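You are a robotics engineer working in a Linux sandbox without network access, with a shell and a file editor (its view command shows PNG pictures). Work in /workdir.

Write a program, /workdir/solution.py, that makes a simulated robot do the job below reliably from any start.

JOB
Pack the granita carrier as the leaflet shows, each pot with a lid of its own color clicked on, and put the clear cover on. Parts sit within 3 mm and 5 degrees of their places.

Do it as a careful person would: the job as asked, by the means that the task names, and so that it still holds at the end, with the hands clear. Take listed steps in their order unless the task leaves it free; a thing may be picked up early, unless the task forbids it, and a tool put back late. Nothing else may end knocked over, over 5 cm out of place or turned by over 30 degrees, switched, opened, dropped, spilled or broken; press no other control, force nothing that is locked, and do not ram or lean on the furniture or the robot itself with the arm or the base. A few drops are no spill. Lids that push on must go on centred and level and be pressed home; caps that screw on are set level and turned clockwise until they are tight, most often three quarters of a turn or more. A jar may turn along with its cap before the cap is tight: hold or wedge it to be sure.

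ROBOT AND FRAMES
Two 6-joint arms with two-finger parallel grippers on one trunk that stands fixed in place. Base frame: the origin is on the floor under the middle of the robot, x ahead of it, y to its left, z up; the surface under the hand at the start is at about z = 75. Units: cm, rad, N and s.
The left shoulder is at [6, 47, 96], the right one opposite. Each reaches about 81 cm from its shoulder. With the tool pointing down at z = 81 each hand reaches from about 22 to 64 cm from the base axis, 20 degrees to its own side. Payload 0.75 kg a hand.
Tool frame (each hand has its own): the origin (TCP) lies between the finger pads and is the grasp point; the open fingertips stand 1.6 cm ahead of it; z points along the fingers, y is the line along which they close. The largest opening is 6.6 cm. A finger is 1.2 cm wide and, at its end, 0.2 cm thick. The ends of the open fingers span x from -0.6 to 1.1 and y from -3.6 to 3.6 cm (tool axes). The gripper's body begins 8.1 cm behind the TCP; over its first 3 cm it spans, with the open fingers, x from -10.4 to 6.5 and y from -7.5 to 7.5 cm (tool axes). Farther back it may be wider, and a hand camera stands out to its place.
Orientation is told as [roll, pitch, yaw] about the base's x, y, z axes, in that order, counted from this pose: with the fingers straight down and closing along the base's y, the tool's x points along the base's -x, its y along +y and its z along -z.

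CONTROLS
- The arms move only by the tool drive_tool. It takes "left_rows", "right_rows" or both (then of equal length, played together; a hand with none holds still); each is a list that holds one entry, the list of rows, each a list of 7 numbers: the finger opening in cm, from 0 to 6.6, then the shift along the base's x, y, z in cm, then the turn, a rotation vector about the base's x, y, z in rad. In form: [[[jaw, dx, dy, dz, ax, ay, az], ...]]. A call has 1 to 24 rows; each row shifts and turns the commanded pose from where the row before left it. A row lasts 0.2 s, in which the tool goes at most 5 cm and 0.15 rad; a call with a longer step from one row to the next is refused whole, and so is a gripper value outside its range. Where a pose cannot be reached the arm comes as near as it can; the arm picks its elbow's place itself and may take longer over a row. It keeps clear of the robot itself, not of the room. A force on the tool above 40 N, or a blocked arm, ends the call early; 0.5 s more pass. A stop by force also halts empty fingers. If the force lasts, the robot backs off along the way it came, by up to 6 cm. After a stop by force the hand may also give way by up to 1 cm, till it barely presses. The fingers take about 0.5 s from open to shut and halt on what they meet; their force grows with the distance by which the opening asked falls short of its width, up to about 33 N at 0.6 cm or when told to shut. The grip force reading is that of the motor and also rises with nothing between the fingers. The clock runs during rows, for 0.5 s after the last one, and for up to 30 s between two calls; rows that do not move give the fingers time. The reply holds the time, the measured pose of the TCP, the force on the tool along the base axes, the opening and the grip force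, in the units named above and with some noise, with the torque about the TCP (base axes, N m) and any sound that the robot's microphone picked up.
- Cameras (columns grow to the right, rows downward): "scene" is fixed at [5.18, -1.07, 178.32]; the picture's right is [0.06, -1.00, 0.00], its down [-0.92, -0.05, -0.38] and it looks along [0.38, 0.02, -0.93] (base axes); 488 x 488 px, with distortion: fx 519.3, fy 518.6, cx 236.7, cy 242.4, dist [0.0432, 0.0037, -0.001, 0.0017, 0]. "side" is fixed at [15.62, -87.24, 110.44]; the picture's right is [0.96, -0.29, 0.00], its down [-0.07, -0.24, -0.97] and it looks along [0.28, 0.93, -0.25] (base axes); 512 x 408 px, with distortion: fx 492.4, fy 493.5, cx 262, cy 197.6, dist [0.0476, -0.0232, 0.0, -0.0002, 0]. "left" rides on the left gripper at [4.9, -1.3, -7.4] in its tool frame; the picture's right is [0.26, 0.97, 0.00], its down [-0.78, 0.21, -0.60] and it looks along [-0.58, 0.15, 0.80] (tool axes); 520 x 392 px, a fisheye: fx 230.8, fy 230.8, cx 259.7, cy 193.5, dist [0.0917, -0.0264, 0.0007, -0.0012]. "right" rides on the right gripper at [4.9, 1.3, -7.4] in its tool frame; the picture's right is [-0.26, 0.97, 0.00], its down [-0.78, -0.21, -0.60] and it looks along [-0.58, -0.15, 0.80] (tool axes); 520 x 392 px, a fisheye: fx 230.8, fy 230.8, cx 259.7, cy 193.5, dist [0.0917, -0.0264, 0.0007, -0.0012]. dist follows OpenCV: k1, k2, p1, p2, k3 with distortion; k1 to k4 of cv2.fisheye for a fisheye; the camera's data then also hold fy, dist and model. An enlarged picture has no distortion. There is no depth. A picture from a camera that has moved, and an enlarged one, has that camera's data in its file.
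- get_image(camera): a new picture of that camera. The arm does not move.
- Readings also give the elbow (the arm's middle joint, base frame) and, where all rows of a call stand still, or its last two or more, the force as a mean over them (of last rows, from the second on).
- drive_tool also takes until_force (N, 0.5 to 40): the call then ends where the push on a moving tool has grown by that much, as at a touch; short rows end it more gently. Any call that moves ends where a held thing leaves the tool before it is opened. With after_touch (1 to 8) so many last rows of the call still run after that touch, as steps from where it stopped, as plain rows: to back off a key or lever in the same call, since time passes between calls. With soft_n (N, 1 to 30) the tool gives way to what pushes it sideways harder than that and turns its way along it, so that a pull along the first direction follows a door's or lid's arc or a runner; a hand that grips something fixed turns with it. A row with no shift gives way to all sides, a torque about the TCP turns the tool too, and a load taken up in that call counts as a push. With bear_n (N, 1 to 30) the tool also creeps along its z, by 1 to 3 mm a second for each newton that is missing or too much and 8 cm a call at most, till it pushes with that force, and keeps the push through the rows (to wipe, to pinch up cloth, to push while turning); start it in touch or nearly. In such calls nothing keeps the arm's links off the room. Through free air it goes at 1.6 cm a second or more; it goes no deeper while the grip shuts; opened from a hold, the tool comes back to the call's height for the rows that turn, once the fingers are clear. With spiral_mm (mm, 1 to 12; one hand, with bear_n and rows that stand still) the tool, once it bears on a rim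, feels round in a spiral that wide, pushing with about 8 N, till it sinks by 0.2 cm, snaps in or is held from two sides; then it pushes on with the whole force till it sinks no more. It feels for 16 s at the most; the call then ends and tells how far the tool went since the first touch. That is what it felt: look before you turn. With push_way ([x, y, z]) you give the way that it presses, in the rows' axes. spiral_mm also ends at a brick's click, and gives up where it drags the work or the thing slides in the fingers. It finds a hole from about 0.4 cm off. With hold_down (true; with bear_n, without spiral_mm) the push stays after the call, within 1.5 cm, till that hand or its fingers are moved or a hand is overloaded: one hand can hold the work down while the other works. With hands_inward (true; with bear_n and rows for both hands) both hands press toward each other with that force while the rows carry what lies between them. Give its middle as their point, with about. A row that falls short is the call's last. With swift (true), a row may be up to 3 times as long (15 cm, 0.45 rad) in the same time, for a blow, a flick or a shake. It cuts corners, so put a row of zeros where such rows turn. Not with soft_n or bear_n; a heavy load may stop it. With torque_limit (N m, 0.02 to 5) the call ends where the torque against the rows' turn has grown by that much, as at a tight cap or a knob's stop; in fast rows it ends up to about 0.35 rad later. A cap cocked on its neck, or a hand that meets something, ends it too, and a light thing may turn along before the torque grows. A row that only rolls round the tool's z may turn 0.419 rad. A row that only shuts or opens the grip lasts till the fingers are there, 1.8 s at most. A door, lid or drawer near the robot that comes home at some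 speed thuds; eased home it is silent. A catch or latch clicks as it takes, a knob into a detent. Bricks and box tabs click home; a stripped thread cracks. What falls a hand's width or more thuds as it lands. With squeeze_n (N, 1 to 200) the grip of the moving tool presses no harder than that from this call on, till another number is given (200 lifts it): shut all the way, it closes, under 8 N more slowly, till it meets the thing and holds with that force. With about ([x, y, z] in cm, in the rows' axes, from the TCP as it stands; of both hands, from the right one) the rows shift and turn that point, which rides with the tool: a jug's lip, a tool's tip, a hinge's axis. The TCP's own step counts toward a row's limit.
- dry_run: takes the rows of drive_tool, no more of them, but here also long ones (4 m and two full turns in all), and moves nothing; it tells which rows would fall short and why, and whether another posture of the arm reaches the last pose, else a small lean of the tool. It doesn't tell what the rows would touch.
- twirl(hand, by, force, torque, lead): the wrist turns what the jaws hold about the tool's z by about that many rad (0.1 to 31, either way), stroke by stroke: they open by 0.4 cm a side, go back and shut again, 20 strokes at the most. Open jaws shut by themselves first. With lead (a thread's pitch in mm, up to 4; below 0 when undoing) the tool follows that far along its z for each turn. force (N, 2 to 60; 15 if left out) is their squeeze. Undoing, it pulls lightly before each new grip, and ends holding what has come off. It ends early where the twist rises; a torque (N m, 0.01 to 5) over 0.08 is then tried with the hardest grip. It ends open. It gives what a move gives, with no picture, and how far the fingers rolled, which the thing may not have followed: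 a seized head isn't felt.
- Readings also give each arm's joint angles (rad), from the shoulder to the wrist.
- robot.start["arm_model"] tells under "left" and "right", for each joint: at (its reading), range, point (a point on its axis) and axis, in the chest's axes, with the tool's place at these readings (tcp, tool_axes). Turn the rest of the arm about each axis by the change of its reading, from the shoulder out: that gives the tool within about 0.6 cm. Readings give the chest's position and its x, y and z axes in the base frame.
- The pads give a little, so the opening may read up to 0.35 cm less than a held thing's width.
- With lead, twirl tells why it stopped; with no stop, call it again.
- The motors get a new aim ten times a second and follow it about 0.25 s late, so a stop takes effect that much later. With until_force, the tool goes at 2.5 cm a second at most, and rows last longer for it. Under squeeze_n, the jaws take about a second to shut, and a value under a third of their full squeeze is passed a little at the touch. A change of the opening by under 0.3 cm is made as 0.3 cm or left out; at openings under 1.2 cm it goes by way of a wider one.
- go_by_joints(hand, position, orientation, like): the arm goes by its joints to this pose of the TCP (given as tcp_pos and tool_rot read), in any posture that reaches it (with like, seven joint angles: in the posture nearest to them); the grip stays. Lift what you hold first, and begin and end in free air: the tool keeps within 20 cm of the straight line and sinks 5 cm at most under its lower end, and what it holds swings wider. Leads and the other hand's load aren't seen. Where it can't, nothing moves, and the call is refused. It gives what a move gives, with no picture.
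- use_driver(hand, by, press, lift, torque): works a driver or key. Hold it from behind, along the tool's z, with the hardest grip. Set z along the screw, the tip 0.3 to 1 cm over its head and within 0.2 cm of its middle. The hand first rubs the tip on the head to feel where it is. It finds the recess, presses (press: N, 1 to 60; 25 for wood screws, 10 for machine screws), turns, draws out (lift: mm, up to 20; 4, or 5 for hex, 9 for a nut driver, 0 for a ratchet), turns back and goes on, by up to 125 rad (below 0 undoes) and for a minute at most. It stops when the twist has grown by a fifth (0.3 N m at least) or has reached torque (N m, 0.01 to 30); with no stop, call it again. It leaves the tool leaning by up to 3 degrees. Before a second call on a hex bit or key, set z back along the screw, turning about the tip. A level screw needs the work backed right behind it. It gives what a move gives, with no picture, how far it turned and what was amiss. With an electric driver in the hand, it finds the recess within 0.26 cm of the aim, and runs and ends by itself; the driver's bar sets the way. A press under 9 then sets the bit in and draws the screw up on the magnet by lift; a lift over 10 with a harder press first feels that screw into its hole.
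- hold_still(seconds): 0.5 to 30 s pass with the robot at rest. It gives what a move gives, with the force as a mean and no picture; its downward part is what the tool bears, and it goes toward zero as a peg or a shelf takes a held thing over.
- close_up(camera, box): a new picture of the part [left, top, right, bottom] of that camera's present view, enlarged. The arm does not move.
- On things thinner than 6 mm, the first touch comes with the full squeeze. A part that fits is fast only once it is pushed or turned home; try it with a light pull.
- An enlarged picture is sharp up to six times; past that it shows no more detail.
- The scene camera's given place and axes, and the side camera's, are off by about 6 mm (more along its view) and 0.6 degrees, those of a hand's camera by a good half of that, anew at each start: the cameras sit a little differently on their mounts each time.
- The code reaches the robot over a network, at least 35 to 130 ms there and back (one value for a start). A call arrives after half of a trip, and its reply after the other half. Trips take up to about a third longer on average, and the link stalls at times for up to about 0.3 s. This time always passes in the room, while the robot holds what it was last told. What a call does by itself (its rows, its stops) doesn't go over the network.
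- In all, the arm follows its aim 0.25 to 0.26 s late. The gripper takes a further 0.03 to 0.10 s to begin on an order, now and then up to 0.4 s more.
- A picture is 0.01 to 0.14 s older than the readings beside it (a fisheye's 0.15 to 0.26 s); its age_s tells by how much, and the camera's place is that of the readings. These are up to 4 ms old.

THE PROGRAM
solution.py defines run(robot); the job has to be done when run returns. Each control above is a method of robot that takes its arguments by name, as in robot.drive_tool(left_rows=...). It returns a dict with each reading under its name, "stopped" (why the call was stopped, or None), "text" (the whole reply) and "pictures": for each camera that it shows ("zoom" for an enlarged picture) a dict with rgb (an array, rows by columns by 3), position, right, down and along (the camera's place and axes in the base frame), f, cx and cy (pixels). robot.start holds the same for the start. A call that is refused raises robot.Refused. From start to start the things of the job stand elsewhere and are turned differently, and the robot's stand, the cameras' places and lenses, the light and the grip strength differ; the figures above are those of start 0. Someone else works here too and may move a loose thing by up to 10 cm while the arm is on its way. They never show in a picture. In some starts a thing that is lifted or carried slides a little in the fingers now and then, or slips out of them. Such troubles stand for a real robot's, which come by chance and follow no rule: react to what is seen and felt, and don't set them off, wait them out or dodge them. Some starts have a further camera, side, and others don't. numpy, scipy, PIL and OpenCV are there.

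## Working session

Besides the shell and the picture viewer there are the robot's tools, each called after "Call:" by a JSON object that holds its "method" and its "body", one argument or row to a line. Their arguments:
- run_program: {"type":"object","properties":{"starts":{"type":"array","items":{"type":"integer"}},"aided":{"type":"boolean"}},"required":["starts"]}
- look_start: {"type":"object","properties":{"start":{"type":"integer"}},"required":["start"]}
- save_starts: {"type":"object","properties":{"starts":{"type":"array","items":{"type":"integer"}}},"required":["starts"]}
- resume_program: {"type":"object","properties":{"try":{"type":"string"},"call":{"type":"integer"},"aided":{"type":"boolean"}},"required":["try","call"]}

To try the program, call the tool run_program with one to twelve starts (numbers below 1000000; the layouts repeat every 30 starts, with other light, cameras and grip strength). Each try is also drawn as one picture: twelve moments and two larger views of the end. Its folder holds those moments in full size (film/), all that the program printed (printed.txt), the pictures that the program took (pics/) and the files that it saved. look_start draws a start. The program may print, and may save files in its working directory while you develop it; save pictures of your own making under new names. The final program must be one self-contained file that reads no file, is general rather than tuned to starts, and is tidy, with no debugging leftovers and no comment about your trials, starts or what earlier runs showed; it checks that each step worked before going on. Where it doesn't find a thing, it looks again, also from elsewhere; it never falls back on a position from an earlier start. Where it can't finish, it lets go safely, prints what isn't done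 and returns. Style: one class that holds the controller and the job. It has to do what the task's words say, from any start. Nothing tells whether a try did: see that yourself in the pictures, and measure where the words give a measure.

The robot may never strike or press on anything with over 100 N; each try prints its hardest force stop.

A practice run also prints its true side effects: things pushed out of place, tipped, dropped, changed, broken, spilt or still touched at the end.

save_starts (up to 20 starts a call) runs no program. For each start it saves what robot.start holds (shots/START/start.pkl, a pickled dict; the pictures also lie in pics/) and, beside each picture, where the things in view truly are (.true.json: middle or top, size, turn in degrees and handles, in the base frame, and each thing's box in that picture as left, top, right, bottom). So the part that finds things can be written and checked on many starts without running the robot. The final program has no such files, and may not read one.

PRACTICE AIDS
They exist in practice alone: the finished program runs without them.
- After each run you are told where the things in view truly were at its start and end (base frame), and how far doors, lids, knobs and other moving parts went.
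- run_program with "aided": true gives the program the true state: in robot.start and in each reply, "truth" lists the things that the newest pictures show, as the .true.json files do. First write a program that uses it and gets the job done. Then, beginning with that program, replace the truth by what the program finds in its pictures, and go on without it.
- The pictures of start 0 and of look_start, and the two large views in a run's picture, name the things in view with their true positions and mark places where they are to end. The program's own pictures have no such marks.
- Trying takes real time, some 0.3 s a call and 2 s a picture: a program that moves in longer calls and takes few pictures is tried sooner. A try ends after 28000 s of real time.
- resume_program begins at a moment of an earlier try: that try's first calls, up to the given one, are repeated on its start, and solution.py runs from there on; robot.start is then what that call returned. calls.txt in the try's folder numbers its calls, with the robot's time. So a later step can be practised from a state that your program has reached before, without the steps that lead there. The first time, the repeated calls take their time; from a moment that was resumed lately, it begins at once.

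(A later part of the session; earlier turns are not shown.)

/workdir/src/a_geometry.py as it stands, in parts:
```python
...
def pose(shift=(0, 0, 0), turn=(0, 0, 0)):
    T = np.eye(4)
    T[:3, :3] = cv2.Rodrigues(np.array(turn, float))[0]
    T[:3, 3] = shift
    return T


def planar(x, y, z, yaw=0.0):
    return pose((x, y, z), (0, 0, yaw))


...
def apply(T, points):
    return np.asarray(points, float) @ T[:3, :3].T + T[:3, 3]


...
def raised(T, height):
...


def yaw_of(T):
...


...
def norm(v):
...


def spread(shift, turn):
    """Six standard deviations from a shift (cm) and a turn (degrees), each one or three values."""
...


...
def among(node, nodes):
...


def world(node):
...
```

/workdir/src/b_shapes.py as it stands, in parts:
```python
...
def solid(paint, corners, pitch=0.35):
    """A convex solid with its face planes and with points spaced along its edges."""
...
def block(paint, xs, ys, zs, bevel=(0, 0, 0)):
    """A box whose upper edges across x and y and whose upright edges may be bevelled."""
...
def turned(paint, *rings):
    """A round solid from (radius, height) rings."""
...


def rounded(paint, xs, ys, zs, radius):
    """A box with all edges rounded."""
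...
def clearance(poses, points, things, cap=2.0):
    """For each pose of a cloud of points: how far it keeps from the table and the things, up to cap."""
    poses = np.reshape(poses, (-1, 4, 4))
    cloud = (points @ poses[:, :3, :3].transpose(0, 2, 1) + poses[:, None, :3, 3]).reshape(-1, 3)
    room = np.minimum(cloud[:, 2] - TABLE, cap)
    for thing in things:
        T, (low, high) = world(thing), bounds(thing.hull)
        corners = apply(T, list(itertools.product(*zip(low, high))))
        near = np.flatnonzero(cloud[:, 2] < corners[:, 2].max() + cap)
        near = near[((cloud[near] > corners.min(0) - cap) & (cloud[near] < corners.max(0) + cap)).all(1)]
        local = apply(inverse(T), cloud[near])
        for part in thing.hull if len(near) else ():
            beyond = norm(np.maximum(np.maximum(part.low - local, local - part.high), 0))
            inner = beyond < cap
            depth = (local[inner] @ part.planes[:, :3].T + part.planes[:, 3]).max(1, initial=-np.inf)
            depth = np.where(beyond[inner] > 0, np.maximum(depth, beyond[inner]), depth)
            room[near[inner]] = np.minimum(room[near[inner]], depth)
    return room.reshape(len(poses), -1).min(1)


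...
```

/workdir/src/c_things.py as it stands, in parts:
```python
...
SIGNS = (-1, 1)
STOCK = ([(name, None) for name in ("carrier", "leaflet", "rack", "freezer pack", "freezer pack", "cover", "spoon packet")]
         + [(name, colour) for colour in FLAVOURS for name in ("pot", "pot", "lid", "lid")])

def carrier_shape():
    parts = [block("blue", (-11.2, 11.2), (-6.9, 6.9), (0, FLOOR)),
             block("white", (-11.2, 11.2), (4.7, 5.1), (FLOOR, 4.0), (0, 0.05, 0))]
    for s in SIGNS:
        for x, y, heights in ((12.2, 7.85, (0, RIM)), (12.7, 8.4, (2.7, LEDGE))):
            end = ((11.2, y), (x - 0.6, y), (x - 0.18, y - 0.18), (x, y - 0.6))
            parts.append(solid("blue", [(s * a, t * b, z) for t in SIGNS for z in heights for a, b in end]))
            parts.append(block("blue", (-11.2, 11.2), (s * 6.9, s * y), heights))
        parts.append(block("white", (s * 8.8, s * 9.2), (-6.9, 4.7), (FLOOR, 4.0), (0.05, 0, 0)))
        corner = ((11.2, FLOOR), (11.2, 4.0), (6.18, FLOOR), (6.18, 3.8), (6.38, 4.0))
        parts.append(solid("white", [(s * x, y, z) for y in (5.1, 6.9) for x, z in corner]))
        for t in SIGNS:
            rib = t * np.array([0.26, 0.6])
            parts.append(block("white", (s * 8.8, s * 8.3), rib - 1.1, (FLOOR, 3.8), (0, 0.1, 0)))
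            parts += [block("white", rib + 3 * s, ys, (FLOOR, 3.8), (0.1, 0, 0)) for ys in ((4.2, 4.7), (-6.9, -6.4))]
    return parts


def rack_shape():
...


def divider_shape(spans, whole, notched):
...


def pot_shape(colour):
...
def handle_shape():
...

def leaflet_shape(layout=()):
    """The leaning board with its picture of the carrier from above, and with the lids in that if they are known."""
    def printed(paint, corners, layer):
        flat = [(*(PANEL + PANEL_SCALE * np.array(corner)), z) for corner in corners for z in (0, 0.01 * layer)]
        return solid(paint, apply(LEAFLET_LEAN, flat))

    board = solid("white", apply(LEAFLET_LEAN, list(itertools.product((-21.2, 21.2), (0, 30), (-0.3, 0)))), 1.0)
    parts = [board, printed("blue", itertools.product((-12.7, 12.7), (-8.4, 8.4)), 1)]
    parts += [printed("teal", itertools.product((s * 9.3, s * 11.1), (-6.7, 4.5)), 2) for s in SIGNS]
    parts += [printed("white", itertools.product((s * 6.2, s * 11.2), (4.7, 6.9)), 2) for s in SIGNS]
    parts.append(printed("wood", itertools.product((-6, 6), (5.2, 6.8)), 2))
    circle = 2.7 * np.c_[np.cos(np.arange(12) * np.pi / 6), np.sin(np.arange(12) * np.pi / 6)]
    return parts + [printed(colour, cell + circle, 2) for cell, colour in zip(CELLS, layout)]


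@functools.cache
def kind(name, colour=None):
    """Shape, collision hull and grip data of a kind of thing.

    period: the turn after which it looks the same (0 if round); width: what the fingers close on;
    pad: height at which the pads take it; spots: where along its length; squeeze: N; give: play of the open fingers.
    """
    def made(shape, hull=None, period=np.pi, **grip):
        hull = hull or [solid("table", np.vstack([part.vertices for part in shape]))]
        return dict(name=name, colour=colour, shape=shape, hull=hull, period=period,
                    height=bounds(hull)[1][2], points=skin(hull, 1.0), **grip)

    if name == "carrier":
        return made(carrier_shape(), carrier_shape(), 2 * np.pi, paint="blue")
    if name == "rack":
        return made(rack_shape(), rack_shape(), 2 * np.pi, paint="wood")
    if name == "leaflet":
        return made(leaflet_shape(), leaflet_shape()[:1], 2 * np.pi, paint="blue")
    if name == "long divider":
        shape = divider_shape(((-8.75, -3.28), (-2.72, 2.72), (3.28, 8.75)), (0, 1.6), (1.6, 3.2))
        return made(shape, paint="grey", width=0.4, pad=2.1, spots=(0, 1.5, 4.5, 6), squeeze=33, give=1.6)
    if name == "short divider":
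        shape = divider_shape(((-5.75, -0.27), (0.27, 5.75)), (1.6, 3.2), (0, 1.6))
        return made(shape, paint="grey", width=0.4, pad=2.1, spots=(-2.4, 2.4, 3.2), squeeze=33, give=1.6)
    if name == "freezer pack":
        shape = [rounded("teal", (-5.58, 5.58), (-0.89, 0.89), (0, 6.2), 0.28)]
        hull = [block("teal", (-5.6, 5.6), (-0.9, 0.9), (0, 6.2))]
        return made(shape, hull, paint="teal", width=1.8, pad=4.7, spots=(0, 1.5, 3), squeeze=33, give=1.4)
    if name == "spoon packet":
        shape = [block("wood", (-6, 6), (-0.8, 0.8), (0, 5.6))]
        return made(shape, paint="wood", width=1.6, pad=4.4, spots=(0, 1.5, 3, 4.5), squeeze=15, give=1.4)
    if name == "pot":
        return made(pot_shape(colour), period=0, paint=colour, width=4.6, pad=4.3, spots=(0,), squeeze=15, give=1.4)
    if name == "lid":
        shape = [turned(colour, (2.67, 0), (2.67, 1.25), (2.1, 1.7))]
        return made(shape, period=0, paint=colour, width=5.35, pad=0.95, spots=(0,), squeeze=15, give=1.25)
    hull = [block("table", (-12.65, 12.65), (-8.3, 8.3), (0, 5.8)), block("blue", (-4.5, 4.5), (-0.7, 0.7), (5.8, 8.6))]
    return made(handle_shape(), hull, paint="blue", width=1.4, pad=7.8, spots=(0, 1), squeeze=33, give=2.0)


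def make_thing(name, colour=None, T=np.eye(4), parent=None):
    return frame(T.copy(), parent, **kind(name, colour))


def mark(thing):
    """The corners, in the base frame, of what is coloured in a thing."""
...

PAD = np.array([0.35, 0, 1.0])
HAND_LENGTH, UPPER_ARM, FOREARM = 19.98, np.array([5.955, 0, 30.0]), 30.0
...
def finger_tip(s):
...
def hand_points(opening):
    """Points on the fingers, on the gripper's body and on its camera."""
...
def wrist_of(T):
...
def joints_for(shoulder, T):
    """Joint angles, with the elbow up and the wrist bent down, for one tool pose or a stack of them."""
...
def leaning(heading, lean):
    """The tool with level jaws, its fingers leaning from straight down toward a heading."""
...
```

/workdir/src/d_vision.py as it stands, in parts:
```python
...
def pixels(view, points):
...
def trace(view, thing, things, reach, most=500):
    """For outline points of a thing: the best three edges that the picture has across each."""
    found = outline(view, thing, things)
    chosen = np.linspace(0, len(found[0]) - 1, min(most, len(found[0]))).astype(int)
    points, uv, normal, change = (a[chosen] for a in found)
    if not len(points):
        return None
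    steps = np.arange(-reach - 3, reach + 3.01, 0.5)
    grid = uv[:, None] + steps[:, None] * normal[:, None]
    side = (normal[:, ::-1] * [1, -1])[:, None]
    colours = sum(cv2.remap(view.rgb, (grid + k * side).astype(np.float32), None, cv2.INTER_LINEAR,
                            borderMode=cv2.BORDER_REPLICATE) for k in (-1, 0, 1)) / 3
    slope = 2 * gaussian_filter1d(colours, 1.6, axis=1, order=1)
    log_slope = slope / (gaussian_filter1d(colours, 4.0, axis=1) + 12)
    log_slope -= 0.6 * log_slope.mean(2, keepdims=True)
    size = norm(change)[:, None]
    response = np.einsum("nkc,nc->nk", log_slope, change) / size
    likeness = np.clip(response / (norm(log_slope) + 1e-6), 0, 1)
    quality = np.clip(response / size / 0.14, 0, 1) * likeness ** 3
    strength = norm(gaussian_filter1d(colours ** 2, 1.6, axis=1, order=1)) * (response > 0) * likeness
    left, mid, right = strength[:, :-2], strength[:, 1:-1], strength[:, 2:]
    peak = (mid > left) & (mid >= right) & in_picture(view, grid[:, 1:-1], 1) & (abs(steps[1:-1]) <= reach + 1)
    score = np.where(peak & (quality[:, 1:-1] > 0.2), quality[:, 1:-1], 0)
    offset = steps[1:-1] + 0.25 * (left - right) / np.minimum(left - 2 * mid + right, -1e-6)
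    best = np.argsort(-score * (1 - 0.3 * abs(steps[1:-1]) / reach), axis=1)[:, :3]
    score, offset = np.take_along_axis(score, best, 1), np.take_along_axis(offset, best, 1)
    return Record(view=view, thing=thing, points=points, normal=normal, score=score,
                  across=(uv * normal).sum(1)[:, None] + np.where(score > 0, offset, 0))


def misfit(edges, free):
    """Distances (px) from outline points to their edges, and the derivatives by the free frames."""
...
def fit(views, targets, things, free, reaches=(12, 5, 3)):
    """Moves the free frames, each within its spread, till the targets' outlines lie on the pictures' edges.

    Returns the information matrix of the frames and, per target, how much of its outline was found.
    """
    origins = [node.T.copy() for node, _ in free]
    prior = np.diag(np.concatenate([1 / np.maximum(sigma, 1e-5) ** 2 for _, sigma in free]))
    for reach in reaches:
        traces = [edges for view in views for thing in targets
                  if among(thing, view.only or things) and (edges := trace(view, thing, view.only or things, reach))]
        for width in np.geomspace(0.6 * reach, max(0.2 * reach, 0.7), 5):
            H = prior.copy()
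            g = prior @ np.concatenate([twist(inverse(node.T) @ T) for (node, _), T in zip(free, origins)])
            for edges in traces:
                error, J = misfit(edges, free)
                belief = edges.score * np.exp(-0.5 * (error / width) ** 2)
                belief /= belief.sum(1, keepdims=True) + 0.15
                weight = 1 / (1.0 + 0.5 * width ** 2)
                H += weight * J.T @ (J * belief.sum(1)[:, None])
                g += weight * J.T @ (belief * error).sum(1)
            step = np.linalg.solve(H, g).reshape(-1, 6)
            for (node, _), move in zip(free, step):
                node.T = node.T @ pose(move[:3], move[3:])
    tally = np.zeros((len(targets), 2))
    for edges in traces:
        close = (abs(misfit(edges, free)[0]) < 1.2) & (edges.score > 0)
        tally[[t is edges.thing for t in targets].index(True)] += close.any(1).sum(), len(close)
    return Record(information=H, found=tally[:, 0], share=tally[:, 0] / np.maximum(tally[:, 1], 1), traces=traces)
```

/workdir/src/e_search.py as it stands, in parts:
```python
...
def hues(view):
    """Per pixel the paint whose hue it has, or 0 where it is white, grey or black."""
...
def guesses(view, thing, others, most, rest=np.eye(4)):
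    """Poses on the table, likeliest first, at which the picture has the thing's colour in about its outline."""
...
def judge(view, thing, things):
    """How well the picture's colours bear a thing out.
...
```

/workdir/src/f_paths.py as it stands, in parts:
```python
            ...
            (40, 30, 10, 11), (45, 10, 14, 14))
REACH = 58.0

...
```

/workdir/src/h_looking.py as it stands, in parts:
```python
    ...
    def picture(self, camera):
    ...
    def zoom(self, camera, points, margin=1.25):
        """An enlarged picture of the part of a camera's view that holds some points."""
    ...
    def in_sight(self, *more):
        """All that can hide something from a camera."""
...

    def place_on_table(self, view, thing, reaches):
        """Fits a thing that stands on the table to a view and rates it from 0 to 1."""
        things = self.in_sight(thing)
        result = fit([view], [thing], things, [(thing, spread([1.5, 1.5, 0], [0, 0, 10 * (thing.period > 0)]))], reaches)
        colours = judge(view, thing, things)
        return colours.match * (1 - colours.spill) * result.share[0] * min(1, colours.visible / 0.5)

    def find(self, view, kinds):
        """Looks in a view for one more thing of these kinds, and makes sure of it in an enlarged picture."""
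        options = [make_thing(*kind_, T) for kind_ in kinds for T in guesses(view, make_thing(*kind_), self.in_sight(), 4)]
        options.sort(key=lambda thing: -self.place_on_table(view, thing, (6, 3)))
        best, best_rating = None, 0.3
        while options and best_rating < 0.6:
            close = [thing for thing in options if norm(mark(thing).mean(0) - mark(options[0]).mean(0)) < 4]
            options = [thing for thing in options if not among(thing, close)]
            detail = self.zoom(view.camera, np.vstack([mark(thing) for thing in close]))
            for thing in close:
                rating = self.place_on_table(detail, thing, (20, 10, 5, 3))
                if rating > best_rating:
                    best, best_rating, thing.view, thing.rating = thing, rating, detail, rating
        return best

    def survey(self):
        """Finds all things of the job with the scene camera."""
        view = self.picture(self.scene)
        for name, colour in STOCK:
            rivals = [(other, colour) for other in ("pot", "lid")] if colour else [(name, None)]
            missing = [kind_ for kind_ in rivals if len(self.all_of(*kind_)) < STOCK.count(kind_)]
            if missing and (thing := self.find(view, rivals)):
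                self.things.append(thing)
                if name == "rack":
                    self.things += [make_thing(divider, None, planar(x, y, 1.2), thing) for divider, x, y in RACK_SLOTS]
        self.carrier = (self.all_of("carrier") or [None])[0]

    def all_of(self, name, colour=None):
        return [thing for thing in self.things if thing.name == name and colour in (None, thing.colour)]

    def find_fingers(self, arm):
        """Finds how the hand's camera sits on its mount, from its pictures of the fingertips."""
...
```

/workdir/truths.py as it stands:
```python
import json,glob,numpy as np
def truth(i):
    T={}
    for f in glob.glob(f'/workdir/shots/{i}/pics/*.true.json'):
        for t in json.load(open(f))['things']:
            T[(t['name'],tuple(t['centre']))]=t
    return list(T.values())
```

Call:
{"method": "run_program", "body": {
  "starts": [0,2]
}}

```text
start 0: the program ran to its end; ended at 118 s after 74 calls; force stops 0; side effects: none; picture: runs/012_start0/film.png
truly, at the start (base frame, cm): carrier base middle [52.5, -5.1, 77.1], turned -99.0 degrees; long divider middle [38.1, -2.7, 77.8], turned -92.0 degrees; short divider middle [33.5, 4.1, 77.8], turned -92.0 degrees; freezer pack middle [40.1, -21.9, 78.1], turned -3.0 degrees; short divider middle [33.1, -9.1, 77.8], turned -92.0 degrees; freezer pack middle [55.3, -22.1, 78.1], turned -1.0 degrees; spoon packet middle [28.3, -17.0, 77.8], turned -97.0 degrees; granita pot middle [49.7, 24.2, 77.7], turned -93.0 degrees; granita pot middle [62.3, 16.7, 77.7], turned 164.0 degrees; granita pot middle [53.9, 38.8, 77.7], turned -65.0 degrees; granita pot middle [52.1, 17.1, 77.7], turned -83.0 degrees; granita pot middle [56.8, 26.6, 77.7], turned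 162.0 degrees; granita pot middle [70.5, 21.2, 77.7], turned 48.0 degrees; carrier cover middle [44.7, -34.5, 79.3], turned -2.0 degrees; pot lid middle [42.4, 39.1, 75.8], turned -5.0 degrees; pot lid middle [30.5, 17.9, 75.8], turned -89.0 degrees
truly, at the end (base frame, cm): carrier base middle [52.5, -5.1, 77.1], turned -99.0 degrees; long divider middle [38.1, -2.7, 77.8], turned -92.0 degrees; short divider middle [33.5, 4.1, 77.8], turned -92.0 degrees; freezer pack middle [40.1, -21.9, 78.1], turned -3.0 degrees; short divider middle [33.1, -9.1, 77.8], turned -92.0 degrees; freezer pack middle [55.3, -22.1, 78.1], turned -1.0 degrees; spoon packet middle [28.3, -17.0, 77.8], turned -97.0 degrees; granita pot middle [49.7, 24.2, 77.7], turned -93.0 degrees; granita pot middle [62.3, 16.7, 77.7], turned 164.0 degrees; granita pot middle [53.9, 38.8, 77.7], turned -65.0 degrees; granita pot middle [52.1, 17.1, 77.7], turned -83.0 degrees; granita pot middle [56.8, 26.6, 77.7], turned 162.0 degrees; granita pot middle [70.5, 21.2, 77.7], turned 48.0 degrees; carrier cover middle [44.7, -34.5, 79.3], turned -2.0 degrees; pot lid middle [42.4, 39.1, 75.8], turned -5.0 degrees; pot lid middle [30.5, 17.9, 75.8], turned -89.0 degrees

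start 2: the program ran to its end; ended at 122 s after 76 calls; force stops 0; side effects: none; picture: runs/012_start2/film.png
truly, at the start (base frame, cm): carrier base middle [58.5, -5.8, 77.1], turned -85.0 degrees; long divider middle [44.7, -3.6, 77.8], turned -89.0 degrees; short divider middle [39.8, 3.0, 77.8], turned -89.0 degrees; freezer pack middle [30.7, -35.8, 78.1], turned -89.0 degrees; short divider middle [39.9, -10.2, 77.8], turned -89.0 degrees; freezer pack middle [61.3, -25.2, 78.1], turned 3.0 degrees; spoon packet middle [38.1, -33.0, 77.8], turned 101.0 degrees; granita pot middle [55.7, 25.9, 77.7], turned -106.0 degrees; granita pot middle [65.7, 15.5, 77.7], turned -20.0 degrees; granita pot middle [73.1, 38.0, 77.7], turned 8.0 degrees; granita pot middle [56.0, 17.1, 77.7], turned -110.0 degrees; granita pot middle [53.4, 32.9, 77.7], turned -90.0 degrees; granita pot middle [72.1, 28.8, 77.7], turned -106.0 degrees; carrier cover middle [63.0, -36.3, 79.3], turned 0.0 degrees; pot lid middle [44.1, 37.1, 75.8], turned 44.0 degrees; pot lid middle [34.5, 17.2, 75.8], turned -88.0 degrees
truly, at the end (base frame, cm): carrier base middle [58.5, -5.8, 77.1], turned -85.0 degrees; long divider middle [44.7, -3.6, 77.8], turned -89.0 degrees; short divider middle [39.8, 3.0, 77.8], turned -89.0 degrees; freezer pack middle [30.7, -35.8, 78.1], turned -89.0 degrees; short divider middle [39.9, -10.2, 77.8], turned -89.0 degrees; freezer pack middle [61.3, -25.2, 78.1], turned 3.0 degrees; spoon packet middle [38.1, -33.0, 77.8], turned 101.0 degrees; granita pot middle [55.7, 25.9, 77.7], turned -106.0 degrees; granita pot middle [65.7, 15.5, 77.7], turned -20.0 degrees; granita pot middle [73.1, 38.0, 77.7], turned 8.0 degrees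; granita pot middle [56.0, 17.1, 77.7], turned -110.0 degrees; granita pot middle [53.4, 32.9, 77.7], turned -90.0 degrees; granita pot middle [72.1, 28.8, 77.7], turned -106.0 degrees; carrier cover middle [63.0, -36.3, 79.3], turned 0.0 degrees; pot lid middle [44.1, 37.1, 75.8], turned 44.0 degrees; pot lid middle [34.5, 17.2, 75.8], turned -88.0 degrees
```

```bash
cd /workdir && cat runs/012_*/log.txt; cat mont.py
```

```text
fingers [1.   1.   1.   0.98] [92. 98. 97. 97.] [-0.26 -2.19 -2.86  0.05 -0.06  0.34]
fingers [1.   1.   1.   0.96] [99. 94. 96. 94.] [ 0.74 -3.7   3.66  0.05 -0.23  0.19]
survey 57.22300124168396 [('carrier', np.float64(0.93)), ('rack', np.float64(0.56)), ('long divider', 0), ('short divider', 0), ('short divider', 0), ('freezer pack', np.float64(0.72)), ('freezer pack', np.float64(0.69)), ('cover', np.float64(0.89)), ('spoon packet', np.float64(0.79)), ('red lid', np.float64(0.91)), ('red lid', np.float64(0.9)), ('red pot', np.float64(0.62)), ('red pot', np.float64(0.6)), ('green lid', np.float64(0.9)), ('green lid', np.float64(0.9)), ('green pot', np.float64(0.57)), ('green pot', np.float64(0.52)), ('yellow lid', np.float64(0.95)), ('yellow lid', np.float64(0.87)), ('yellow pot', np.float64(0.58)), ('yellow pot', np.float64(0.5))]
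  share 0.86 [-6.42  0.34  0.67 -4.39  4.11  4.35]
  share 0.88 [ 0.79 -0.72 -0.12 -0.18 -0.18  0.2 ]
  share 0.78 [-0.6  -0.57  0.79  0.04  0.26 -0.02]
  share 0.68 [-0.4  -1.22  0.69 -0.28 -0.43 -0.21]
  share 0.87 [-0.15 -0.57 -0.82  0.1  -0.42 -0.35]
  share 0.89 [1.09 1.08 0.71 0.23 0.05 0.21]
  share 0.98 [0.48 0.61 0.25 0.11 0.09 0.13]
left [ 0.19  0.09 -0.39 -5.57  0.09 -1.65] [51.14 -6.94 75.  ] -101.06949081435413 88.69469571113586
  share 0.97 [-19.19 -15.31   3.43   3.05   0.99  -1.37]
  share 0.94 [-0.43 -0.42 -2.89  0.21 -0.12 -0.02]
  share 0.93 [ 0.5   1.03 -2.94  0.15 -0.1   0.1 ]
  share 0.86 [ 0.64  0.17 -0.6   0.37 -0.    0.29]
  share 0.92 [-0.27  1.26  0.26  0.6   0.14  0.19]
  share 0.90 [-0.83  0.02 -0.45  0.24 -0.4   0.08]
  share 0.93 [-0.12 -0.75 -1.74  0.07 -0.55  0.14]
right [-1.43 -0.32  0.41  3.6  -1.45 -2.98] [53.06 -5.14 75.  ] -99.37505675827909 134.41207265853882
[[ 0.01  0.91  0.21  0.05 -0.16 -0.01]
 [ 0.37 -0.27  0.04 -0.16 -0.18 -0.02]]
[1.86 2.57 1.01 1.72 3.46 1.36 1.7  3.16 1.99 1.41 1.67 2.32 1.17 2.09]
fingers [0.98 1.   0.94 1.  ] [86. 94. 87. 99.] [ 1.22  2.89 -3.86  0.05  0.11 -0.24]
fingers [1. 1. 1. 1.] [96. 90. 99. 96.] [ 0.09 -0.5  -7.52 -0.02  0.08  0.2 ]
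survey 61.848792552948 [('carrier', np.float64(0.93)), ('leaflet', np.float64(0.3)), ('rack', np.float64(0.53)), ('long divider', 0), ('short divider', 0), ('short divider', 0), ('freezer pack', np.float64(0.84)), ('freezer pack', np.float64(0.54)), ('cover', np.float64(0.93)), ('spoon packet', np.float64(0.58)), ('red lid', np.float64(0.93)), ('red pot', np.float64(0.68)), ('red pot', np.float64(0.65)), ('red lid', np.float64(0.95)), ('green lid', np.float64(0.92)), ('green lid', np.float64(0.65)), ('green pot', np.float64(0.55)), ('green pot', np.float64(0.48)), ('yellow pot', np.float64(0.6)), ('yellow lid', np.float64(0.82)), ('yellow lid', np.float64(0.95)), ('yellow pot', np.float64(0.59))]
  share 0.96 [ 7.27 -0.64 -2.35  0.6   0.6  -3.22]
  share 0.89 [ 0.04  0.02  0.89 -0.18  0.35  0.06]
  share 0.85 [-0.6   0.05 -0.14 -0.29 -0.15  0.02]
  share 0.73 [-0.58  0.47  0.55 -0.09 -0.73  0.04]
  share 0.91 [ 0.21 -0.35 -1.78  0.12 -0.52  0.15]
  share 0.91 [-0.11  0.36 -1.44  0.19 -0.25  0.05]
  share 0.97 [-0.26  1.05 -2.88  0.16 -0.62 -0.1 ]
left [ 0.1   0.44 -0.51 -0.79  0.97  2.59] [58.16 -6.09 75.  ] -85.59074268492753 91.41906809806824
  share 0.99 [-5.92 -1.41  3.22  3.73  0.63 -0.82]
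  share 0.94 [-0.6  -0.24 -2.34  0.21 -0.37  0.23]
  share 0.95 [ 0.31 -1.32 -0.58  0.25  0.39  0.19]
  share 0.89 [ 0.12  0.63 -0.24  0.34  0.42  0.59]
  share 0.95 [-1.16  0.52  0.87  0.58  0.04  0.1 ]
  share 0.92 [ 0.01 -0.49  0.84  0.35 -0.2   0.23]
  share 0.96 [-0.01 -0.8   0.31  0.27 -0.25 -0.01]
right [-0.79  0.23 -0.69  3.59 -1.1  -1.56] [58.99 -5.16 75.  ] -84.92165180021324 138.15140962600708
[[ 0.18  0.49  0.08 -0.12 -0.12  0.02]
 [ 0.18 -0.05  0.   -0.27 -0.21 -0.01]]
[0.76 1.9  0.99 1.91 1.75 1.57 1.69 0.61 1.71 1.79 1.87 1.88 1.09 1.03]
import sys
from PIL import Image, ImageDraw
def mont(files,out='pics/m.png',cols=None,scale=1.0,label=True):
    ims=[Image.open(f).convert('RGB') for f in files]
    ims=[i.resize((int(i.width*scale),int(i.height*scale)),Image.LANCZOS) if scale!=1 else i for i in ims]
    w=max(i.width for i in ims);h=max(i.height for i in ims)
    cols=cols or min(len(ims),3)
    rows=(len(ims)+cols-1)//cols
    W=Image.new('RGB',(w*cols,h*rows))
    for k,i in enumerate(ims):
        if label: ImageDraw.Draw(i).text((3,3),files[k].split('/')[-1],fill=(255,0,255))
        W.paste(i,((k%cols)*w,(k//cols)*h))
    W.save('/workdir/'+out)
if __name__=='__main__':
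    mont(sys.argv[3:],cols=int(sys.argv[1]),scale=float(sys.argv[2]))
```

```bash
cd /workdir && python3 mont.py 2 0.85 runs/012_start0/dbg/005.jpg runs/012_start2/dbg/005.jpg && cp pics/m.png pics/a.png && python3 mont.py 4 0.9 runs/012_start2/dbg/00[2789].jpg runs/012_start2/dbg/01[0249].jpg
```

```text
(no output)
```

View /workdir/pics/a.png

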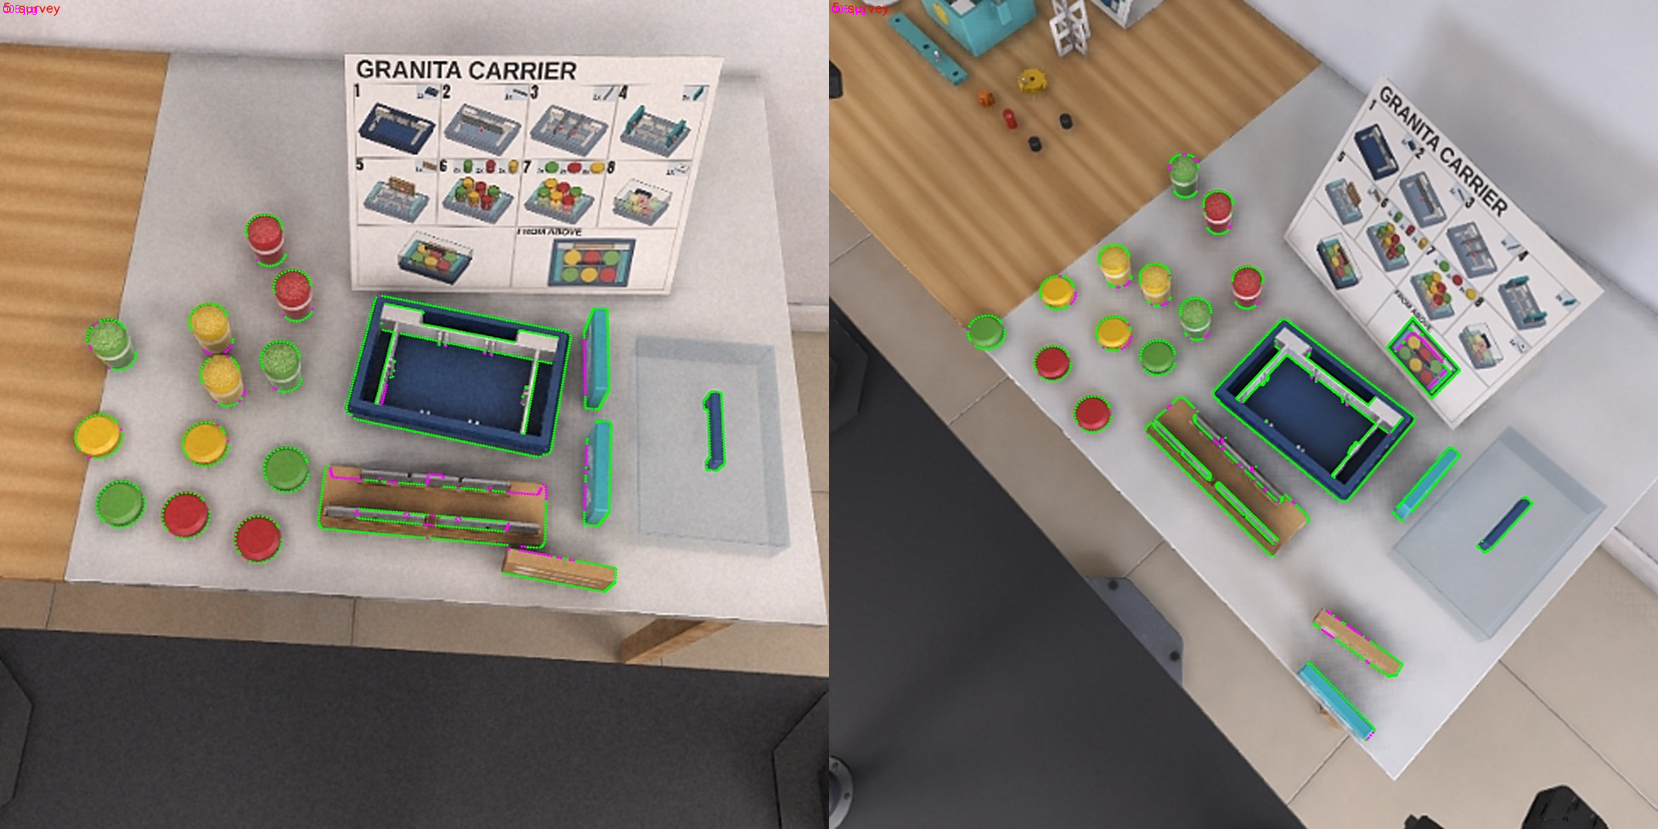

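View /workdir/pics/m.png

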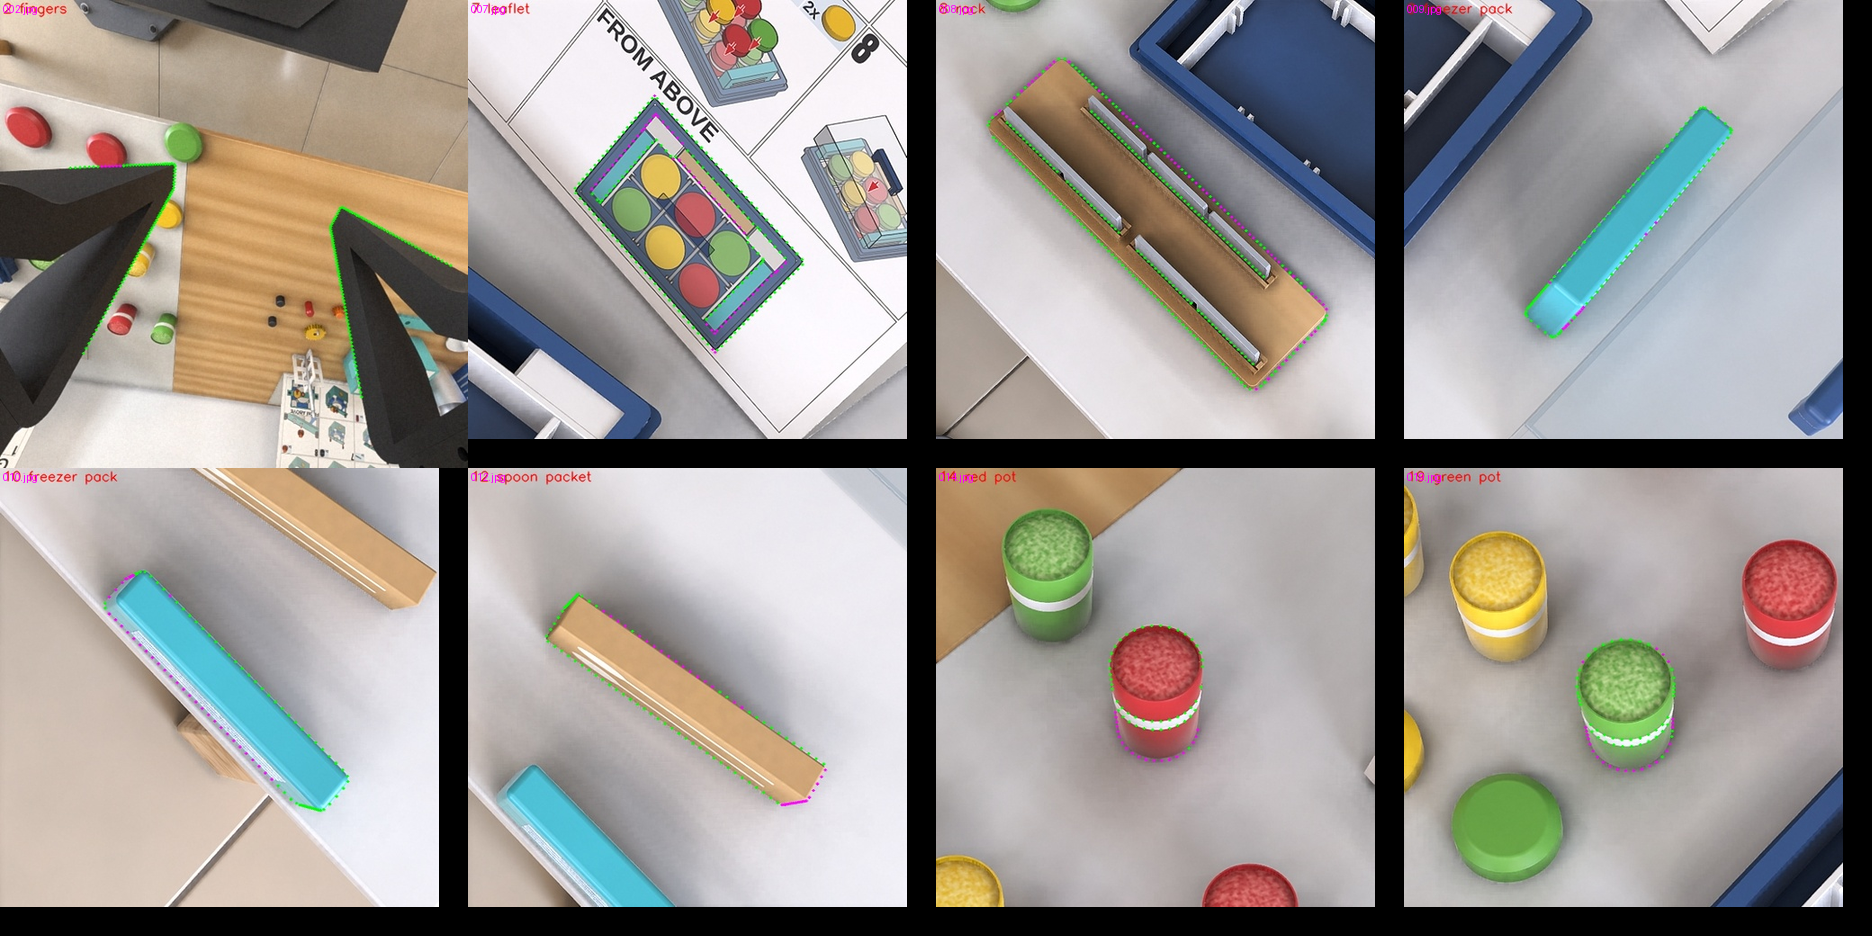

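```bash
cd /workdir && ls -l --time-style=full-iso runs/012_start0/program.py runs/012_start0/log.txt runs/012_start2/program.py runs/012_start2/log.txt && cat > edit.py <<'EOF'
def sub(f,a,b,n=1):
    f='/workdir/src/'+[x for x in __import__('os').listdir('/workdir/src') if x.startswith(f)][0]
    s=open(f).read(); assert s.count(a)>=1,(f,a); assert n!=1 or s.count(a)==1,('many',f,a); open(f,'w').write(s.replace(a,b))
def between(f,a,b,new):
    f='/workdir/src/'+[x for x in __import__('os').listdir('/workdir/src') if x.startswith(f)][0]
    s=open(f).read(); i=s.index(a); j=s.index(b,i+1) if b else len(s); open(f,'w').write(s[:i]+new+s[j:])
EOF
python3 - <<'EOF'
from edit import *
between('c','    if name == "long divider":\n        shape','def make_thing','''    if name == "long divider":
        shape = divider_shape(((-8.75, -3.28), (-2.72, 2.72), (3.28, 8.75)), (0, 1.6), (1.6, 3.2))
        return made(shape, paint="grey", width=0.4, tips=1.5, spots=(0, 1.5, 4.7, 6.2), squeeze=33, give=2.0)
    if name == "short divider":
        shape = divider_shape(((-5.75, -0.27), (0.27, 5.75)), (1.6, 3.2), (0, 1.6))
        return made(shape, paint="grey", width=0.4, tips=1.7, spots=(-2.6, 1.8, 2.6, 3.4), squeeze=33, give=2.0)
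    if name == "freezer pack":
        shape = [rounded("teal", (-5.58, 5.58), (-0.89, 0.89), (0, 6.2), 0.28)]
        hull = [block("teal", (-5.6, 5.6), (-0.9, 0.9), (0, 6.2))]
        return made(shape, hull, paint="teal", width=1.8, tips=4.1, spots=(0, 1.5, 3), squeeze=33, give=2.0)
    if name == "spoon packet":
        shape = [block("wood", (-6, 6), (-0.8, 0.8), (0, 5.6))]
        return made(shape, paint="wood", width=1.6, tips=3.9, spots=(0, 1.5, 3, 4.5), squeeze=15, give=2.0)
    if name == "pot":
        return made(pot_shape(colour), period=0, paint=colour, width=4.6, tips=3.9, spots=(0,), squeeze=15, give=2.0)
    if name == "lid":
        shape = [turned(colour, (2.67, 0), (2.67, 1.25), (2.1, 1.7))]
        return made(shape, period=0, paint=colour, width=5.35, tips=0.3, spots=(0,), squeeze=15, give=1.25)
    hull = [block("table", (-12.65, 12.65), (-8.3, 8.3), (0, 5.8)), block("blue", (-4.5, 4.5), (-0.7, 0.7), (5.8, 8.6))]
    return made(handle_shape(), hull, paint="blue", width=1.4, tips=7.1, spots=(0, 1, 2), squeeze=33, give=2.4)


''')
sub('c','''    pad: height at which the pads take it; spots: where along its length; squeeze: N; give: play of the open fingers.''','''    tips: height down to which the fingers reach; spots: where along its length they may take it;
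    squeeze: N; give: by how much they open beyond its width.''')
sub('c','''    if name == "rack":
        return made(rack_shape(), rack_shape(), 2 * np.pi, paint="wood")
''','''    if name == "rack":
        return made(rack_shape(), rack_shape(), 2 * np.pi, paint="wood")
    if name == "full rack":
        dividers = [solid("grey", part.vertices + (x, y, 1.2)) for one, x, y in RACK_SLOTS for part in kind(one)["shape"]]
        return made(rack_shape() + dividers, None, 2 * np.pi, paint="wood")
''')
between('c','def leaflet_shape','@functools.cache\ndef kind','''def on_leaflet(x, y, lift=0.0):
    """The point of the leaflet at which its picture from above shows a place in the carrier."""
    return apply(LEAFLET_LEAN, (*(PANEL + PANEL_SCALE * np.array([x, y])), lift))


def leaflet_shape():
    board = solid("white", apply(LEAFLET_LEAN, list(itertools.product((-21.2, 21.2), (0, 30), (-0.3, 0)))), 1.0)
    return [board, solid("blue", [on_leaflet(*corner) for corner in itertools.product((-12.7, 12.7), (-8.4, 8.4), (0, 0.01))])]


''')
between('c','STOCK = (','\n\ndef carrier_shape','''STOCK = {("carrier", None): 1, ("leaflet", None): 1, ("rack", None): 1, ("freezer pack", None): 2, ("cover", None): 1,
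         ("spoon packet", None): 1, **{(name, colour): 2 for colour in FLAVOURS for name in ("pot", "lid")}}
''')
sub('c',"PAD = np.array([0.35, 0, 1.0])","PAD = np.array([0.35, 0, 1.3])")
sub('b','''how far it keeps from the table and the things, up to cap."""''','''how far it keeps from the things, up to cap."""''')
sub('b',"room = np.minimum(cloud[:, 2] - TABLE, cap)","room = np.full(len(cloud), cap)")
sub('d',"close = (abs(misfit(edges, free)[0]) < 1.2) & (edges.score > 0)","close = (abs(misfit(edges, free)[0]) < edges.near) & (edges.score > 0)")
sub('d',"    return Record(view=view, thing=thing, points=points, normal=normal, score=score,","    distance = norm(apply(world(thing), points).mean(0) - world(view.camera)[:3, 3])\n    return Record(view=view, thing=thing, points=points, normal=normal, score=score,\n                  near=max(1.2, 0.06 * view.focal[0] / distance),")
between('h','    def place_on_table','    def all_of','''    def place_on_table(self, view, thing, reaches):
        """Fits a thing that stands on the table to a view and rates it from 0 to 1."""
        things = self.in_sight(thing)
        result = fit([view], [thing], things, [(thing, spread([1.5, 1.5, 0], [0, 0, 10 * (thing.period > 0)]))], reaches)
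        if thing.name == "leaflet":
            return result.share[0] * (0.2 + 0.8 * (sorted(read_layout(view, thing)) == sorted(2 * FLAVOURS)))
        colours = judge(view, thing, things)
        return colours.match * (1 - colours.spill) * result.share[0] * min(1, colours.visible / 0.5)

    def find(self, view, kinds, count):
        """Looks in a view for so many more things of these kinds, and makes sure of each in an enlarged picture."""
        options = [make_thing(*sort, T) for sort in kinds for T in guesses(view, make_thing(*sort), self.in_sight(), count + 3)]
        options.sort(key=lambda thing: -self.place_on_table(view, thing, (6, 3)))
        found = []
        while options and sum(thing.rating > 0.55 for thing in found) < count:
            close = [thing for thing in options if norm(mark(thing).mean(0)[:2] - mark(options[0]).mean(0)[:2]) < 3.5]
            options = [thing for thing in options if not among(thing, close)]
            detail = self.zoom(view.camera, np.vstack([mark(thing) for thing in close]))
            for thing in close:
                thing.view, thing.rating = detail, self.place_on_table(detail, thing, (20, 10, 5, 3))
            best = max(close, key=lambda thing: thing.rating)
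            if best.rating > 0.3 and all(norm(best.T[:2, 3] - other.T[:2, 3]) > 2 for other in found):
                found.append(best)
        return sorted(found, key=lambda thing: -thing.rating)[:count]

    def survey(self):
        """Finds all things of the job with the scene camera."""
        view = self.picture(self.scene)
        for name, count in (("carrier", 1), ("leaflet", 1), ("full rack", 1), ("freezer pack", 2), ("cover", 1), ("spoon packet", 1)):
            self.things += self.find(view, [(name, None)], count)
        for colour in FLAVOURS:
            self.things += self.find(view, [("pot", colour), ("lid", colour)], 4)
        for rack in self.all_of("full rack"):
            vars(rack).update(kind("rack"))
            self.things += [make_thing(name, None, planar(x, y, 1.2), rack) for name, x, y in RACK_SLOTS]
        self.carrier = (self.all_of("carrier") or [None])[0]

''')
s=open('src/e_search.py').read()+'''

def read_layout(view, leaflet):
    """The colours that the leaflet's picture from above shows in the carrier's cells."""
    layout = []
    for x, y in CELLS:
        spots = [on_leaflet(x + dx, y + dy) for dx, dy in itertools.product((-1.2, 0, 1.2), repeat=2)]
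        uv = np.clip(pixels(view, apply(world(leaflet), spots)), 0, view.size - 1).round().astype(int)
        layout.append(PAINTS[np.bincount(hues(view)[uv[:, 1], uv[:, 0]]).argmax()])
    return layout
'''
open('src/e_search.py','w').write(s)
s=open('src/f_paths.py').read()+'''

def grips_of(thing):
    """The ways to hold a thing: tool poses in its frame, leaning along its length, and what each costs."""
    grips, costs = [], []
    for lean, spot in itertools.product(np.arange(0, 61, 7.5) * DEG, thing.spots):
        T = pose((-spot, 0, 0)) @ leaning(0, lean) @ pose(-PAD)
        grips.append(raised(T, thing.tips - apply(T, finger_tip(1)[0].vertices)[:, 2].min()))
        costs.append(0.5 * (lean / (45 * DEG)) ** 2 + 0.2 * (spot / 6) ** 2)
    return np.array(grips), np.array(costs)


def turns_of(thing):
    """The turns about its own axis that leave a thing as it looks."""
    return np.array([pose(turn=(0, 0, yaw)) for yaw in np.arange(0, 2 * np.pi - 1e-6, thing.period or 15 * DEG)])


def posture_cost(arm, tools, lift):
    """How awkward tool poses, and a straight lift from them, are for an arm; infinite where it can't do them."""
    q = joints_for(arm.shoulder, tools) - arm.offsets
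    away = wrist_of(tools) - arm.shoulder
    stretch = np.maximum(norm(away), norm(away + (0, 0, lift)))
    cost = (np.maximum(stretch - 52, 0) / 7) ** 2 + 0.05 * (q[..., 3] ** 2 + q[..., 5] ** 2) + 3 * np.maximum(0.6 - q[..., 4], 0)
    able = (stretch < FULL_REACH) & (q > JOINT_LOW).all(-1) & (q < JOINT_HIGH).all(-1) & (q[..., 4] > 0.25)
    return np.where(able, cost, np.inf)


def hold_costs(arm, thing, T, opening, lift, obstacles):
    """For each grip of a thing at pose T: the least cost over the thing's turns, and the tool pose that has it."""
    tools = (T @ turns_of(thing))[None] @ grips_of(thing)[0][:, None]
    cost = posture_cost(arm, tools, lift)
    able = np.isfinite(cost)
    if able.any() and obstacles:
        room = clearance(tools[able], hand_points(opening), obstacles, 1.2)
        room = np.minimum(room, clearance(raised(tools[able], 3), hand_points(opening)[::2], obstacles, 1.2))
        cost[able] += np.where(room > 0.15, 2 * (1 - room / 1.2) ** 2, np.inf)
    return cost.min(1), tools[np.arange(len(tools)), cost.argmin(1)]
'''
open('src/f_paths.py','w').write(s.replace("REACH = 58.0","REACH, FULL_REACH = 57.5, 59.4"))
EOF
cat > t19.py <<'EOF'
import pickle,time
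from lib import *
from truths import truth
arms=[Record(hand=h,shoulder=np.array([6,47.*s,96]),offsets=np.zeros(6)) for h,s in(('L',1),('R',-1))]
NM={'carrier base':'carrier','granita pot':'pot','pot lid':'lid','carrier cover':'cover'}
def scene(i):
    out=[]
    for t in truth(i):
        n=NM.get(t['name'],t['name']); out.append(make_thing(n,'red' if n in('pot','lid') else None,planar(*t['centre'][:2],t['foot_top_z'][0],t['yaw']*DEG)))
    car=[t for t in out if t.name=='carrier'][0]
    out.append(make_thing('leaflet',None,car.T@planar(0,8.4+4,0))); return out,car
PL=[('long divider',planar(0,-1.1,1))]+[('short divider',planar(x,-1.1,1,np.pi/2)) for x in(-3,3)]+[('freezer pack',planar(x,-1.1,1,np.pi/2)) for x in(-10.2,10.2)]+[('spoon packet',planar(0,6,1))]+[('pot',planar(*c,1)) for c in CELLS]+[('lid',planar(*c,5.6)) for c in CELLS]+[('cover',planar(0,0,3.2))]
if __name__=='__main__':
  for i in range(30):
    things,car=scene(i); obs=[t for t in things if t.name in('carrier','leaflet')]; row=[]; t0=time.time()
    for n,T in PL:
        th=make_thing(n,'red' if n in('pot','lid') else None,T,car); g,c=grips_of(th); best=(np.inf,'--')
        for a in arms:
            cost=hold_costs(a,th,world(th),th.width+.7,3.5,obs+[th][:n=='cover'] if 0 else obs)[0]+c
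            if cost.min()<best[0]: k=cost.argmin(); best=(cost.min(),'%s%02d'%(a.hand,round(np.arccos(-g[k][2,2])/DEG)))
        row.append('%s:%.1f'%(best[1],best[0]) if np.isfinite(best[0]) else ' ----- '); obs.append(th)
    print('%2d %.0f %3.0f %.0f'%(i,*car.T[:2,3],yaw_of(car.T)/DEG),' '.join(row[:9]+row[12:15]+row[-1:]))
EOF
time python3 t19.py
```

```text
-rw-r--r-- 1 agent agent  1908 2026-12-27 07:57:16.662023707 +0000 runs/012_start0/log.txt
-rw-r--r-- 1 agent agent 49179 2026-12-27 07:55:01.466623808 +0000 runs/012_start0/program.py
-rw-r--r-- 1 agent agent  1937 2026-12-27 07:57:20.346023834 +0000 runs/012_start2/log.txt
-rw-r--r-- 1 agent agent 49179 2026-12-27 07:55:01.297744119 +0000 runs/012_start2/program.pyTraceback (most recent call last):
  File "/workdir/t19.py", line 19, in <module>
    cost=hold_costs(a,th,world(th),th.width+.7,3.5,obs+[th][:n=='cover'] if 0 else obs)[0]+c
         ~~~~~~~~~~^^^^^^^^^^^^^^^^^^^^^^^^^^^^^^^^^^^^^^^^^^^^^^^^^^^^^^^^^^^^^^^^^^^^
  File "/workdir/src/f_paths.py", line 67, in hold_costs
    cost = posture_cost(arm, tools, lift)
  File "/workdir/src/f_paths.py", line 56, in posture_cost
    q = joints_for(arm.shoulder, tools) - arm.offsets
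        ~~~~~~~~~~^^^^^^^^^^^^^^^^^^^^^
  File "/workdir/src/c_things.py", line 202, in joints_for
    M = Rotation.from_euler("ZY", np.stack([waist, pitch + bend], -1)).inv().as_matrix() @ T[..., :3, :3]
        ~~~~~~~~~~~~~~~~~~~^^^^^^^^^^^^^^^^^^^^^^^^^^^^^^^^^^^^^^^^^^^
  File "scipy/spatial/transform/_rotation.pyx", line 1428, in scipy.spatial.transform._rotation.Rotation.from_euler
  File "scipy/spatial/transform/_rotation.pyx", line 541, in scipy.spatial.transform._rotation._format_angles
ValueError: Expected `angles` to be at most 2-dimensional with width equal to number of axes specified, got (36, 2, 2) for shape

real	0m5.614s
user	0m5.167s
sys	0m0.280s
```

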